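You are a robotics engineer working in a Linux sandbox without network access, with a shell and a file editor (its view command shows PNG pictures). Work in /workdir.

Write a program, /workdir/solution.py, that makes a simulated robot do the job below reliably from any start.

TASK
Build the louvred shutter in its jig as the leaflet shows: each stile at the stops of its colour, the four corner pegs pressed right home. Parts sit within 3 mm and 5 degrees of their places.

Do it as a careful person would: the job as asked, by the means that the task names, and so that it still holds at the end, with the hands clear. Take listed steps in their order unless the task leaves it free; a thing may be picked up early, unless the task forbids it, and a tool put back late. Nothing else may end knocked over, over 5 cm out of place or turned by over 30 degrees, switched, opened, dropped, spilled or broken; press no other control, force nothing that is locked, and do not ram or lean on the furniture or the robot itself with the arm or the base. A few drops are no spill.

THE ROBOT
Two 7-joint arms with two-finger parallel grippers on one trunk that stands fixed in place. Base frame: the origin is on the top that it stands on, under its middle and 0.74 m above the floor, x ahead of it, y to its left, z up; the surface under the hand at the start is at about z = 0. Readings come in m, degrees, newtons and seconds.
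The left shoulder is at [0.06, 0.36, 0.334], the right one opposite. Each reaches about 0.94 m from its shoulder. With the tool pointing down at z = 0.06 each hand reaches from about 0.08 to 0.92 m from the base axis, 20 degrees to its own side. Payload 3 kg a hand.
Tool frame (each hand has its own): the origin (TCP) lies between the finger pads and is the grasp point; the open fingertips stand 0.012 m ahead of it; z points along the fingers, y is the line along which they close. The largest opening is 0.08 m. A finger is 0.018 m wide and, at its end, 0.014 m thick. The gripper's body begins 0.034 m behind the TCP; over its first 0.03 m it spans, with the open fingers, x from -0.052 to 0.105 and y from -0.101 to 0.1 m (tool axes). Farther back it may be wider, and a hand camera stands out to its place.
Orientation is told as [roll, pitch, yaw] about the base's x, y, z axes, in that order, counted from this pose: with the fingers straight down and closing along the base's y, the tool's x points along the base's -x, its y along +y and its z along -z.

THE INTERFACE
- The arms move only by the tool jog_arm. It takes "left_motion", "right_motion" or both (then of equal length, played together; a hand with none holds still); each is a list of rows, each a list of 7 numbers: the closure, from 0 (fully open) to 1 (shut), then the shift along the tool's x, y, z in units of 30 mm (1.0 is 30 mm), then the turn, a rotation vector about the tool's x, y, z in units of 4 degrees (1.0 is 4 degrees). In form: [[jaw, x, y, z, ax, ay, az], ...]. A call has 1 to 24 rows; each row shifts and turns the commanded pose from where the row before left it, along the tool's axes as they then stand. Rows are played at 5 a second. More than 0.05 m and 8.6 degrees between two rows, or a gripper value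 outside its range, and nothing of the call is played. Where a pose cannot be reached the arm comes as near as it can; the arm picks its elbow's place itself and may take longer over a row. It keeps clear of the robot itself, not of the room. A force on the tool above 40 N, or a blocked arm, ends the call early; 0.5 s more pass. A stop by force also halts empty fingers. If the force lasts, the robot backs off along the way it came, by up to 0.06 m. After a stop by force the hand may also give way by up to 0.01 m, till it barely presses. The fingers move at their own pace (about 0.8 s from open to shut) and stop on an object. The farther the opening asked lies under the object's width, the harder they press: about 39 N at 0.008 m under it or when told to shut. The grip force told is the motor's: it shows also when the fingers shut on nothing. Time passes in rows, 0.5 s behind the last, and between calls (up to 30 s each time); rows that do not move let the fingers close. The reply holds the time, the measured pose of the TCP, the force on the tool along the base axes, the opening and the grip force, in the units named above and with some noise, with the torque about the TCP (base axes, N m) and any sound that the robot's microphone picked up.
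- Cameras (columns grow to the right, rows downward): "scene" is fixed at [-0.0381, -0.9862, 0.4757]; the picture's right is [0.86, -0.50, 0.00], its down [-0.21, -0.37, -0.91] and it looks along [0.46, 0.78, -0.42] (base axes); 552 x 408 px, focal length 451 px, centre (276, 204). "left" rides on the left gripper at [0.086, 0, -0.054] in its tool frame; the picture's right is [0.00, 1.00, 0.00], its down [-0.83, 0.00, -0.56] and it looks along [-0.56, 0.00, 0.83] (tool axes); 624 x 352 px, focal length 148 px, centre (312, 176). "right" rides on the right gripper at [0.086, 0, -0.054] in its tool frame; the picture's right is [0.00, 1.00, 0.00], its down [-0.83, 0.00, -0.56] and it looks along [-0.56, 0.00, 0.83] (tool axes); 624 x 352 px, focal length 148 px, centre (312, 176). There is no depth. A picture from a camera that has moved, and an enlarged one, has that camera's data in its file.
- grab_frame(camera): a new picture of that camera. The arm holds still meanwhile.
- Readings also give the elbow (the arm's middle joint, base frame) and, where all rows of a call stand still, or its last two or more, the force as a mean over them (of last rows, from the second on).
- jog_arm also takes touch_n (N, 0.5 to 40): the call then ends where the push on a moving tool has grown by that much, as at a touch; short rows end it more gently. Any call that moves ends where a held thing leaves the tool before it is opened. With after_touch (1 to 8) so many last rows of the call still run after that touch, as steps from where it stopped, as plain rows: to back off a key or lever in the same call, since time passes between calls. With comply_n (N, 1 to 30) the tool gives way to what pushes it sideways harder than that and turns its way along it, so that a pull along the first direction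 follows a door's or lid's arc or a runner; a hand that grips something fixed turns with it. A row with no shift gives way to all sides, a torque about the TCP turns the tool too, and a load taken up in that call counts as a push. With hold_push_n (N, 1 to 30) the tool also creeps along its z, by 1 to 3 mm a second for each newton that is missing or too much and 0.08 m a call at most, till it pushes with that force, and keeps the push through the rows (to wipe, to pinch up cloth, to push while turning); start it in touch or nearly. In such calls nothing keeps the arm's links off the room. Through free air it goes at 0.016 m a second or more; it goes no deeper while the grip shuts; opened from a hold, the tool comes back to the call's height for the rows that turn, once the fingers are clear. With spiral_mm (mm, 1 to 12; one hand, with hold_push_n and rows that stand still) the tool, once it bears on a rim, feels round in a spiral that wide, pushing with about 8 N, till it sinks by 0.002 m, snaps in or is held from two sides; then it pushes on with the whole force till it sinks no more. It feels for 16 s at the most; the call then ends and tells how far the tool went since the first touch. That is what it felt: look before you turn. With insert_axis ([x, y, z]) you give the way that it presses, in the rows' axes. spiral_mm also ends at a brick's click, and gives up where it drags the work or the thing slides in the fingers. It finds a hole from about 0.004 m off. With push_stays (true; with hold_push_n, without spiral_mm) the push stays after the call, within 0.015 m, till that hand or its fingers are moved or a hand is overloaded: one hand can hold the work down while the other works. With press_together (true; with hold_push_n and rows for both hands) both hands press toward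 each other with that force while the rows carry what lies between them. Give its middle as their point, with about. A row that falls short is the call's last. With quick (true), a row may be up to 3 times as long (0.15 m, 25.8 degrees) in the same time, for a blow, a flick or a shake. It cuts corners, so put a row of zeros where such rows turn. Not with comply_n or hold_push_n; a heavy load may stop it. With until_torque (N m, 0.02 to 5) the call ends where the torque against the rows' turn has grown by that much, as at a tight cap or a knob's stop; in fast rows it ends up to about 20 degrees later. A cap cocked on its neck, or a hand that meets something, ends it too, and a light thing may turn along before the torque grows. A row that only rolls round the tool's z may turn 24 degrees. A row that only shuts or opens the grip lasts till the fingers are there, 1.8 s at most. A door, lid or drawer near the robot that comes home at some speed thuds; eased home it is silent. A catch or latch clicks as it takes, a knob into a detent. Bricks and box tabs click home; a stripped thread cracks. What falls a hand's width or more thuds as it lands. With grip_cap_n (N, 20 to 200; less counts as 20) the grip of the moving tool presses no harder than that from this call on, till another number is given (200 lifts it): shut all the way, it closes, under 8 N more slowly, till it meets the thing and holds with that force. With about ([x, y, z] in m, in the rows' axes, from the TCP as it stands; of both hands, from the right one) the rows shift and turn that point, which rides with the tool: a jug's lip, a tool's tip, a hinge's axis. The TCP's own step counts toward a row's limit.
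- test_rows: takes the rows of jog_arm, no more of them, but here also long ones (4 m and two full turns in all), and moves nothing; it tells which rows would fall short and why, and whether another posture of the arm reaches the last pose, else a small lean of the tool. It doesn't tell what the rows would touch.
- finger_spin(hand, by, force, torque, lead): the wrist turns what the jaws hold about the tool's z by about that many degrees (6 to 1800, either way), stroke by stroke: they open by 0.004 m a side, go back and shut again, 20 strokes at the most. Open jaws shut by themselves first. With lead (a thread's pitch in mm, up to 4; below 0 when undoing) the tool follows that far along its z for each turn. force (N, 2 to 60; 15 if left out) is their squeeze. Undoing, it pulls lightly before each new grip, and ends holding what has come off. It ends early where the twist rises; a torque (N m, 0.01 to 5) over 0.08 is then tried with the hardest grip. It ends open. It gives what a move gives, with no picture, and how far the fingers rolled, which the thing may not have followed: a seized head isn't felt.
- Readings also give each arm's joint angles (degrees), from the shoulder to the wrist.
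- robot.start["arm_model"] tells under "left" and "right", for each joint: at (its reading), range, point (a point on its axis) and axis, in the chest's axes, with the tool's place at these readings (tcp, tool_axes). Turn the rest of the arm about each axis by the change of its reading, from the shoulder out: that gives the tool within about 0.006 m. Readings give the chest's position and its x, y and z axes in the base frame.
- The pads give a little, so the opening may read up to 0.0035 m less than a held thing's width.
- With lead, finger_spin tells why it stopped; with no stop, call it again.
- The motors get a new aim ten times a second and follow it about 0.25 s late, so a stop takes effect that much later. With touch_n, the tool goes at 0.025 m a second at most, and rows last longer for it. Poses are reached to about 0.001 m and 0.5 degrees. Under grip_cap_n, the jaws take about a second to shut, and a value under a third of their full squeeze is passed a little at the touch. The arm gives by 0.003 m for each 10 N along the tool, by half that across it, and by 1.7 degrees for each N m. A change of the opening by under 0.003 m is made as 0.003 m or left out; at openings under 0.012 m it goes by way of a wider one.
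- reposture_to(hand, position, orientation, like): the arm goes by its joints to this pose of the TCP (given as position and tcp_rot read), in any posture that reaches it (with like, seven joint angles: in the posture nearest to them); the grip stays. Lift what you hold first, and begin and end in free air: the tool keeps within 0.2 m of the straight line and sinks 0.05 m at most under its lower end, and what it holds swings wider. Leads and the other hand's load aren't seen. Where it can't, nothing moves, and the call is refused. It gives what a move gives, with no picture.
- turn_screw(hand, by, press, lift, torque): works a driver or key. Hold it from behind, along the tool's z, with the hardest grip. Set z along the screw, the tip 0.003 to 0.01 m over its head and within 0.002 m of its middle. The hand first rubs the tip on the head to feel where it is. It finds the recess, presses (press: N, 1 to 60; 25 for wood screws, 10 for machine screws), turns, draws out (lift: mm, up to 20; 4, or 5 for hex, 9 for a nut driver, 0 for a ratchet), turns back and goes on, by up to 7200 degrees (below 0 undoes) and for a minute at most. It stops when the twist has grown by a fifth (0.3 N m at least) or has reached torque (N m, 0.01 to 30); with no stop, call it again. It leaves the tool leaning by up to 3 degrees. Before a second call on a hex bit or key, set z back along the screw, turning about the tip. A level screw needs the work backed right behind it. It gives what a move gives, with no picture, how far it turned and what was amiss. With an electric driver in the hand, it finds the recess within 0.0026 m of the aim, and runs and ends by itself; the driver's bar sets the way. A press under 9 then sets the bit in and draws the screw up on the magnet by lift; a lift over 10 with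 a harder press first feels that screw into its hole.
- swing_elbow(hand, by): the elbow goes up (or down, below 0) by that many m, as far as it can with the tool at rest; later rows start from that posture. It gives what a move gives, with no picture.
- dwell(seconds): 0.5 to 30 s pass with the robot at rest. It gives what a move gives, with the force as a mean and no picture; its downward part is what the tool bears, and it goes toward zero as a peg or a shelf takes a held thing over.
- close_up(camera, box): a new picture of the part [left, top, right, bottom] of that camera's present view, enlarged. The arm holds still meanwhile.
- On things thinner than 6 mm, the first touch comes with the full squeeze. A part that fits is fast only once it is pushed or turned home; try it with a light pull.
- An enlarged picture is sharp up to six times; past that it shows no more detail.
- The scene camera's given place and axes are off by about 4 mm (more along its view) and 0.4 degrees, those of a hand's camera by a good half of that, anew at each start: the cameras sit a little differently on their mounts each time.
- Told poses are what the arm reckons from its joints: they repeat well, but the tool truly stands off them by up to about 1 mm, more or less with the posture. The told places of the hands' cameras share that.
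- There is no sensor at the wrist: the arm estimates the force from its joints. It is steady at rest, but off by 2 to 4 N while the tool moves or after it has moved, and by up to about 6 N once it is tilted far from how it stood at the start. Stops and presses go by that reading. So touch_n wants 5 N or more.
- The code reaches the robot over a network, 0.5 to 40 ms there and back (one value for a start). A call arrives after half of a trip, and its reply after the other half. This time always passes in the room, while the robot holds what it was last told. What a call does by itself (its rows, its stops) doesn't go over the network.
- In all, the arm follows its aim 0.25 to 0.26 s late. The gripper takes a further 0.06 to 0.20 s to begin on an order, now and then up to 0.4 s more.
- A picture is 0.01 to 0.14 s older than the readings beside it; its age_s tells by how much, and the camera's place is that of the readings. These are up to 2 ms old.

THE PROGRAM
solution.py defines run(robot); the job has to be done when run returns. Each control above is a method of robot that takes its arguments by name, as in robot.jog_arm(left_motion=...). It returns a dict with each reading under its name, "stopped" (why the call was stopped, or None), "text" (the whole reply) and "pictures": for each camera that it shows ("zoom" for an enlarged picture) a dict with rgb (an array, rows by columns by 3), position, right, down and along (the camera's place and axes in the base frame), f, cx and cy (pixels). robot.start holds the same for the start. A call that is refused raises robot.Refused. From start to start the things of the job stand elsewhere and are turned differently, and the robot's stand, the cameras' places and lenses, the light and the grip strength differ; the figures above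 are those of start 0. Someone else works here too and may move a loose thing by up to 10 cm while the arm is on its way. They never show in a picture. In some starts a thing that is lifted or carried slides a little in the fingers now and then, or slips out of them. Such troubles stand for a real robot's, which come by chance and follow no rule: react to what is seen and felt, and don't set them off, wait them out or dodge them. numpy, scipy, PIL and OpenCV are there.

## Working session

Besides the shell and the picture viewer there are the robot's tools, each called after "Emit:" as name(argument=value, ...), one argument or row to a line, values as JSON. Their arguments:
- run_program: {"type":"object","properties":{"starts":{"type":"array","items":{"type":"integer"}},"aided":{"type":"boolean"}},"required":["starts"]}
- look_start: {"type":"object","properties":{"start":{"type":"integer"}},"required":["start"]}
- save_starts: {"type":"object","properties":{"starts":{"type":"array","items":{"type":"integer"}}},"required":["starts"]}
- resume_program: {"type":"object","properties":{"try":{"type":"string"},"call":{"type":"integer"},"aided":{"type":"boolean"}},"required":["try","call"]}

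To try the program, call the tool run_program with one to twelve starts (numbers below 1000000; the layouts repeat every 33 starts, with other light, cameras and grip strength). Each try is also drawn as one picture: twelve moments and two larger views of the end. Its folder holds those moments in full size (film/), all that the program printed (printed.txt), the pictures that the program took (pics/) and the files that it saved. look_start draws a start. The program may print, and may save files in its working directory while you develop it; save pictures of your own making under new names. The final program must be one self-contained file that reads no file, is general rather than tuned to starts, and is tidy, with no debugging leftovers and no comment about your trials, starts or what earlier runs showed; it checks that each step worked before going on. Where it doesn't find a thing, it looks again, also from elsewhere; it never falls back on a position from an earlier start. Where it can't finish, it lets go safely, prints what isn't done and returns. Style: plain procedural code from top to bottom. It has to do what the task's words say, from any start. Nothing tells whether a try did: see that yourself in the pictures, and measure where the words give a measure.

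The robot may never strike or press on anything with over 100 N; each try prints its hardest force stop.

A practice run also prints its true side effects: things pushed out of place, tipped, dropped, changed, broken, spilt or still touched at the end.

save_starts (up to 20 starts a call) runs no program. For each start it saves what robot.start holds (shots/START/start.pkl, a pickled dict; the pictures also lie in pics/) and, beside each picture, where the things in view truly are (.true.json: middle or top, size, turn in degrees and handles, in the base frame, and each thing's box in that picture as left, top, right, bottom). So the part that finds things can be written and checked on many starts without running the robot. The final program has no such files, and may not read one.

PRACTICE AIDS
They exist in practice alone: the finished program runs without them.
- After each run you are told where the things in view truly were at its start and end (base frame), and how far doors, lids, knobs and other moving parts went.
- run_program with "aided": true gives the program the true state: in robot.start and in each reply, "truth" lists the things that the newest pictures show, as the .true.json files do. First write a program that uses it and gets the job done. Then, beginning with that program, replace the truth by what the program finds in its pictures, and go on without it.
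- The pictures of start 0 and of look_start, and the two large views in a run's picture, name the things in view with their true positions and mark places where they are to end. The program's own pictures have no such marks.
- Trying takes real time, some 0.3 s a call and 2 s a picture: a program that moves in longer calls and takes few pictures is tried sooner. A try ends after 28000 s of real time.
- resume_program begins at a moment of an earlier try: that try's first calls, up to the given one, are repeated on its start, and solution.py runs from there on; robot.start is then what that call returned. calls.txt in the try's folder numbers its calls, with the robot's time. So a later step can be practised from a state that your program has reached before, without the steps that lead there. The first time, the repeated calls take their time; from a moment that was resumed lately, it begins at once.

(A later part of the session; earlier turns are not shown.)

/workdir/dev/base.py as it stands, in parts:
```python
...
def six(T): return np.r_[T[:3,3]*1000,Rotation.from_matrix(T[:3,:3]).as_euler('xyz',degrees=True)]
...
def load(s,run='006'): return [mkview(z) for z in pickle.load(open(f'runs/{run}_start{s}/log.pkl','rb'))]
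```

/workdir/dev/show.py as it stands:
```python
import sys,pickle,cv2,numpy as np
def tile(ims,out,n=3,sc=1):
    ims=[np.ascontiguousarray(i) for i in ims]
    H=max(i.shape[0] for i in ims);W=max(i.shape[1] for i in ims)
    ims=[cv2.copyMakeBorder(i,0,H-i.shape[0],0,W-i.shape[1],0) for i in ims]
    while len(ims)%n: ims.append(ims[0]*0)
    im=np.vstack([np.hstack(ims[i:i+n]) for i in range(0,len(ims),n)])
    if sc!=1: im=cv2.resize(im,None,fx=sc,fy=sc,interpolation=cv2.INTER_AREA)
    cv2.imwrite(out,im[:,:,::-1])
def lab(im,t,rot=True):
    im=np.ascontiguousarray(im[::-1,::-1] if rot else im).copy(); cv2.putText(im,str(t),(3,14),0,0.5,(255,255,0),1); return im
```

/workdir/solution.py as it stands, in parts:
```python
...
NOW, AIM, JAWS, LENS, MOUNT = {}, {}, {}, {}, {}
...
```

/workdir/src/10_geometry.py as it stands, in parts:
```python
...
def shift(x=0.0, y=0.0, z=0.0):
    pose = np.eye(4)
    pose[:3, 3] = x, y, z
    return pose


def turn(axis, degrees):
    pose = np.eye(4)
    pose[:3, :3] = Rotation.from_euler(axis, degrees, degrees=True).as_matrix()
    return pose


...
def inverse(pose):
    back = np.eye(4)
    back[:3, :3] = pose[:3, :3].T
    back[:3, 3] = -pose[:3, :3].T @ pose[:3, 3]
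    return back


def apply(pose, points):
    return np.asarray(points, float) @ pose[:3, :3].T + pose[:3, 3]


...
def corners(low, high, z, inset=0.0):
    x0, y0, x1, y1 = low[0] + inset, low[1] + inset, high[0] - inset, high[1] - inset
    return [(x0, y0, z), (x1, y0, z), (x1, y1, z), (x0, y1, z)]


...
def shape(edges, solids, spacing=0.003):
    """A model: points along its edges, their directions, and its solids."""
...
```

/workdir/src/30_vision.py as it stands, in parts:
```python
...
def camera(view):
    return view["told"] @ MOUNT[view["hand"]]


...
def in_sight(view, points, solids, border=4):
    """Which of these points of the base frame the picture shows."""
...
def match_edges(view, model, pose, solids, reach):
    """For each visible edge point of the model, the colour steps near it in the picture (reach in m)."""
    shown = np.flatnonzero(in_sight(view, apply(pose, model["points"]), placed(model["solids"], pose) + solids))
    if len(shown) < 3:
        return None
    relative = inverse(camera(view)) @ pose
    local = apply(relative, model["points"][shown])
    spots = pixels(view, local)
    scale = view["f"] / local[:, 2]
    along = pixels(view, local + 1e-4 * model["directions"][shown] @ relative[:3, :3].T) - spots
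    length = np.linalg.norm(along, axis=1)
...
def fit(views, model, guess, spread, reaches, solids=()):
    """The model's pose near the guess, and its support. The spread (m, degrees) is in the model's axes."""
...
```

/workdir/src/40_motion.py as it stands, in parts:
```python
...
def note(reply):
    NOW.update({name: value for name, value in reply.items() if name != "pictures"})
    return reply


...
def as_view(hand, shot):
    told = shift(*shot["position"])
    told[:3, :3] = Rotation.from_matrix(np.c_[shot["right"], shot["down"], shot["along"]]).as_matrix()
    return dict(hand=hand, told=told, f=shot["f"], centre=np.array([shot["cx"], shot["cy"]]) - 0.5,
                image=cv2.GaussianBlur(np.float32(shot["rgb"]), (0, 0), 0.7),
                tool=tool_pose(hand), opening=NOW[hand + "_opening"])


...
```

```bash
cd /workdir; python3 - <<'E'
s=open('src/30_vision.py').read()
s=s.replace('''    shown = np.flatnonzero(in_sight(view, apply(pose''','''    if "outline" in model:
        model = model["outline"](apply(inverse(pose), camera(view)[:3, 3]))
    shown = np.flatnonzero(in_sight(view, apply(pose''')
s+='''def ramp(values, low, high):
    return np.clip((values - low) / (high - low), 0, 1)


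def colour_map(view, colour):
    """Per pixel: +1 where it has the colour, -1 where not, and 0 where the gripper is in the way."""
    if colour not in view:
        red, green, blue = np.moveaxis(view["image"], 2, 0)
        total = red + green + blue + 6
        warm, yellow, light = 100 * (red - green) / total, 100 * (green - blue) / total, total / np.percentile(total, 45)
        share = {"wood": ramp(warm, 4, 7) * ramp(warm, 22, 16) * ramp(light, 1.15, 1.4),
                 "pale": ramp(warm, -0.5, 1.5) * ramp(warm, 8.5, 6.5) * ramp(yellow, 1.5, 3) * ramp(light, 1.25, 1.6),
                 "peg": ramp(warm, 11, 14) * ramp(warm, 31, 26) * ramp(light, 1.4, 1.1),
                 "red": ramp(warm, 22, 28),
                 "blue": ramp(yellow, -8, -14),
                 "white": ramp(np.abs(warm), 5, 3) * ramp(light, 1.15, 1.45)}[colour]
        view[colour] = np.float32((2 * share - 1) * free_sight(view))
    return view[colour]


def free_sight(view):
    if "free" not in view:
        height, width = view["image"].shape[:2]
        spots = np.stack(np.meshgrid(np.arange(1.5, width, 4), np.arange(1.5, height, 4)), -1)
        rays = np.c_[(spots.reshape(-1, 2) - view["centre"]) / view["f"], np.ones(spots.size // 2)]
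        shown = in_sight(view, apply(camera(view), 0.3 * rays), [], 0).reshape(spots.shape[:2])
        view["free"] = cv2.resize(np.float32(shown), (width, height))
    return view["free"]


def scan(views, model, area, yaws, cell=0.002, count=4, level=0.0):
    """The poses at which the model's colours fit best, with their scores; area is (x0, x1, y0, y1)."""
    found = []
    for yaw in yaws:
        frame = turn("z", yaw)
        rim = apply(inverse(frame), corners(area[::2], area[1::2], 0))[:, :2]
        margin = np.abs([probe[3:] for probe in model["probes"]]).max(0).reshape(2, 2).max(1) + 2 * cell
        origin, pad = rim.min(0), np.ceil(margin / cell).astype(int)
        size = np.ceil((rim.max(0) - origin) / cell).astype(int) + 1
        sums, score = {}, np.zeros(size[::-1], np.float32)
        for colour, weight, z, x0, x1, y0, y1 in model["probes"]:
            if (colour, z) not in sums:
                plane = frame @ shift(*(origin - pad * cell), z + level)
                sums[colour, z] = cv2.integral(plan_view(views, colour, plane, cell, size + 2 * pad), sdepth=cv2.CV_32F)
            low = np.floor(np.array([x0, y0]) / cell + 1).astype(int) + pad
            high = np.maximum(np.floor(np.array([x1, y1]) / cell + 1).astype(int) + pad, low + 1)
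            for sign, column, row in ((1, *low), (1, *high), (-1, low[0], high[1]), (-1, high[0], low[1])):
                score += sign * weight / np.prod(high - low) * sums[colour, z][row:, column:][:size[1], :size[0]]
        score /= sum(abs(probe[1]) for probe in model["probes"])
        rows, columns = np.nonzero((score >= cv2.dilate(score, np.ones((9, 9)))) & (score > 0.1))
        for i in np.argsort(-score[rows, columns])[:4 * count]:
            pose = frame @ shift(*(origin + cell * np.array([columns[i], rows[i]])), level)
            if area[0] <= pose[0, 3] <= area[1] and area[2] <= pose[1, 3] <= area[3]:
                found.append((pose, float(score[rows[i], columns[i]])))
    best = []
    for pose, score in sorted(found, key=lambda item: -item[1]):
        if len(best) < count and not any(overlaps(model, pose, other) for other, _ in best):
            best.append((pose, score))
    return best


def plan_view(views, colour, plane, cell, size):
    """The pictures' mean colour map, laid onto a level grid."""
    total, seen = 0, 0
    for view in views:
        lens = np.array([[view["f"], 0, view["centre"][0]], [0, view["f"], view["centre"][1]], [0, 0, 1]])
        mapping = lens @ (inverse(camera(view)) @ plane)[:3, [0, 1, 3]] * (cell, cell, 1)
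        colours, free = (cv2.warpPerspective(layer, mapping, tuple(map(int, size)),
                                             flags=cv2.INTER_LINEAR | cv2.WARP_INVERSE_MAP)
                         for layer in (colour_map(view, colour), free_sight(view)))
        total, seen = total + colours, seen + free
    return total / np.maximum(seen, 1)


def overlaps(model, pose, other):
    """Whether two poses of a model stand for the same thing."""
    length, width, _ = model.get("size", (0.1, 0.1, 0))
    x, y, _ = apply(inverse(other), pose[:3, 3])
    return abs(x) < length / 2 + 0.008 and abs(y) < width / 2 + 0.008


'''
open('src/30_vision.py','w').write(s)
E
cat > dev/t1.py <<'E'
exec(open('dev/base.py').read())
M=pickle.load(open('dev/mounts.pkl','rb'))
FLAT=(.02,.02,.001,.1,.1,5)
for s in (1,16):
    MOUNT.update(M[s]);V=load(s)
    for k,vs,area,yaws,cell,n,lv in [('jig',[0],(.2,.5,-.15,.2),range(-20,21,2),.003,1,0),('blue stile',[35,37],(.1,.8,0,.7),range(0,360,3),.003,2,0),('red stile',[35,37],(.1,.8,0,.7),range(0,360,3),.003,2,0),('cover strip',[35,37],(.1,.8,0,.7),range(0,180,2),.003,5,0),('rail',[90,92],(.1,.8,-.65,.1),range(0,180,3),.003,3,0),('slat',[95-1],(.15,.5,-.55,-.15),range(-10,11,1),.0015,8,.008),('peg',[94,101],(.15,.5,-.6,-.3),[0],.001,5,.004)]:
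        t=time.time();H=scan([V[i] for i in vs],MODELS[k],area,yaws,cell,n,lv);t=time.time()-t
        for T,sc in H:
            T2,su=fit([V[i+(k not in('jig','slat','peg'))] for i in vs],MODELS[k],T,FLAT,(.006,.004,.002,.001) if k not in('slat','peg') else (.002,.001))
            print(s,k,'%.1fs'%t,six(T)[[0,1,5]].round(),'%.2f'%sc,six(T2)[[0,1,2,5]].round(1),'%.2f'%su)
MOUNT.update(left=np.eye(4),right=np.eye(4));o=[]
for s in range(33):
    d=pickle.load(open(f'shots/{s}/start.pkl','rb'));note(d)
    vs=[as_view(h,d['pictures'][h]) for h in ('left','right')]
    H=scan(vs[:1],MODELS['leaflet'],(.42,.75,-.2,.3),range(-10,11,2),.003,1)
    if not H: o.append(f'{s}:none');continue
    T,su=fit(vs,MODELS['leaflet'],H[0][0],(.02,.02,.001,.1,3,5),(.008,.004));o.append(f'{s}:{six(T)[[0,1,4,5]].round().astype(int).tolist()} {H[0][1]:.1f} {su:.1f}')
print('; '.join(o))
E
python3 dev/t1.py
```

```text
1 jig 0.1s [338.  27.   0.] 0.45 [333.8  28.7   0.3  -0.1] 0.84
1 blue stile 1.6s [456. 264.  -3.] 0.74 [456.  265.2   0.6  -2.9] 0.94
1 blue stile 1.6s [450. 208. 138.] 0.14 [449.3 208.1   0.  138.7] 0.28
1 red stile 1.8s [352. 341.  -3.] 0.68 [351.3 341.8   0.5  -2.8] 0.81
1 cover strip 1.1s [379. 405.   0.] 0.91 [380.  404.1   0.7   0.3] 1.00
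1 cover strip 1.1s [449. 530. 162.] 0.79 [450.4 531.5   0.3 162.9] 0.72
1 cover strip 1.1s [353. 337. 178.] 0.74 [351.  336.4   0.4 177.1] 0.37
1 cover strip 1.1s [454. 258. 176.] 0.59 [455.5 254.5   0.2 177.1] 0.58
1 cover strip 1.1s [657. 235. 172.] 0.28 [661.8 243.8   0.  176.9] 0.38
1 rail 0.9s [ 431. -299.   90.] 0.38 [ 431.1 -293.9   -0.1   90.3] 0.99
1 slat 0.2s [ 290. -283.    0.] 0.95 [ 289.4 -281.6    8.2    0.1] 0.88
1 slat 0.2s [ 290. -418.    0.] 0.95 [ 288.4 -417.5    8.     0. ] 0.81
1 slat 0.2s [ 290. -249.    0.] 0.94 [ 289.3 -247.4    8.3    0.2] 0.89
1 slat 0.2s [ 290. -316.    0.] 0.94 [ 289.4 -315.3    8.2    0.2] 0.92
1 slat 0.2s [ 290. -385.    0.] 0.93 [ 289.3 -383.3    8.    -0. ] 0.75
1 slat 0.2s [ 290. -351.    0.] 0.92 [ 289.5 -349.     8.     0.1] 0.94
1 slat 0.2s [ 290. -214.    0.] 0.92 [ 289.4 -213.5    8.3    0.2] 0.78
1 slat 0.2s [ 177. -347.   -4.] 0.21 [ 169.6 -347.9    8.    -1.1] 0.60
1 peg 0.1s [ 308. -486.    0.] 0.99 [ 308.7 -485.3    3.7   -0. ] 0.87
1 peg 0.1s [ 392. -486.    0.] 0.99 [ 392.6 -485.4    3.6    0. ] 0.96
1 peg 0.1s [ 266. -486.    0.] 0.99 [ 266.6 -485.5    3.5   -0. ] 0.95
1 peg 0.1s [ 350. -486.    0.] 0.99 [ 350.6 -485.8    4.1   -0. ] 0.91
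16 jig 0.2s [338.  30.   0.] 0.44 [335.3  30.1  -0.3  -0.1] 0.89
16 blue stile 2.0s [344. 274.   3.] 0.72 [343.1 275.7  -0.2   2.1] 0.94
16 red stile 1.7s [369. 337.  -3.] 0.71 [370.4 337.6  -0.   -1.2] 0.83
16 cover strip 1.1s [336. 414. 176.] 0.91 [336.7 412.9   0.  175.8] 1.00
16 cover strip 1.1s [397. 528. 166.] 0.85 [395.5 528.2  -0.1 166.7] 0.72
16 cover strip 1.1s [370. 334. 178.] 0.74 [370.3 332.2   0.  178.8] 0.45
16 cover strip 1.1s [343. 269.   2.] 0.66 [343.6 266.3  -0.1   2.2] 0.60
16 cover strip 1.1s [372. 298.  14.] 0.30 [374.  298.5   0.   13.9] 0.38
16 rail 0.8s [500. -77.  93.] 0.72 [497.8 -72.1  -0.2  92.1] 0.92
16 rail 0.8s [ 505. -327.   75.] 0.29 [ 504.  -324.4   -0.1   75.7] 0.91
16 slat 0.2s [ 290. -316.    0.] 0.99 [ 290.5 -314.5    8.1    0. ] 0.85
16 slat 0.2s [ 291. -214.    0.] 0.98 [ 290.5 -212.7    8.3   -0. ] 0.80
16 slat 0.2s [ 290. -282.    0.] 0.93 [ 290.7 -280.6    8.3    0. ] 0.97
16 slat 0.2s [ 290. -349.    0.] 0.92 [ 290.4 -348.4    8.1   -0.1] 0.99
16 slat 0.2s [ 290. -384.    0.] 0.90 [ 289.7 -382.5    8.    -0.2] 0.84
16 slat 0.2s [ 290. -418.    0.] 0.89 [ 289.3 -417.     8.    -0.1] 0.80
16 slat 0.2s [ 291. -248.   -1.] 0.74 [ 290.6 -246.7    8.2   -0. ] 0.78
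16 slat 0.2s [ 412. -313.    3.] 0.19 [ 408.4 -313.8    8.     0.7] 0.37
16 peg 0.1s [ 393. -486.    0.] 1.00 [ 393.2 -485.1    3.7    0. ] 0.95
16 peg 0.1s [ 351. -485.    0.] 1.00 [ 351.2 -485.     4.    -0. ] 1.00
16 peg 0.1s [ 308. -486.    0.] 1.00 [ 308.8 -485.1    4.1   -0. ] 0.87
16 peg 0.1s [ 267. -485.    0.] 0.99 [ 267.  -484.8    3.7   -0. ] 0.97
0:[535, 23, 1, 0] 0.8 0.9; 1:[499, -3, 2, -1] 0.7 0.7; 2:[529, 17, 2, 0] 0.8 0.8; 3:[559, 43, 1, 0] 0.8 0.9; 4:[527, -10, 2, -4] 0.8 0.9; 5:[557, 76, 2, 0] 0.8 0.8; 6:[561, 52, 2, -1] 0.8 0.9; 7:[556, 46, -1, 0] 0.7 0.6; 8:[555, 47, 2, 0] 0.8 0.9; 9:[568, 104, 2, -1] 0.8 0.9; 10:[553, -29, 2, -1] 0.8 0.9; 11:[526, 14, 2, -5] 0.9 0.9; 12:[561, 87, 1, 1] 0.8 0.9; 13:[560, 101, 1, -1] 0.8 0.8; 14:[555, 48, 2, 0] 0.8 1.0; 15:[555, 38, 1, 0] 0.7 0.6; 16:[566, 50, 2, 1] 0.8 0.7; 17:[500, 1, 2, -5] 0.7 0.9; 18:[557, 13, 2, -2] 0.8 0.7; 19:[513, -57, 1, 2] 0.6 0.4; 20:[486, 27, 2, -4] 0.6 0.6; 21:[569, 49, 1, -1] 0.8 1.0; 22:[562, 14, 2, -1] 0.9 0.9; 23:[548, -5, 2, 6] 0.9 0.9; 24:[546, 5, 1, 1] 0.8 1.0; 25:[559, 87, 2, 0] 0.8 0.9; 26:[493, -68, 2, 4] 0.8 0.9; 27:[565, 80, 2, -2] 0.8 1.0; 28:[562, 30, 1, 2] 0.8 1.0; 29:[536, 10, 2, -5] 0.8 0.6; 30:[556, 48, 2, 0] 0.8 0.7; 31:[512, 6, 1, -7] 0.8 0.8; 32:[556, 50, 1, -1] 0.8 0.9
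```

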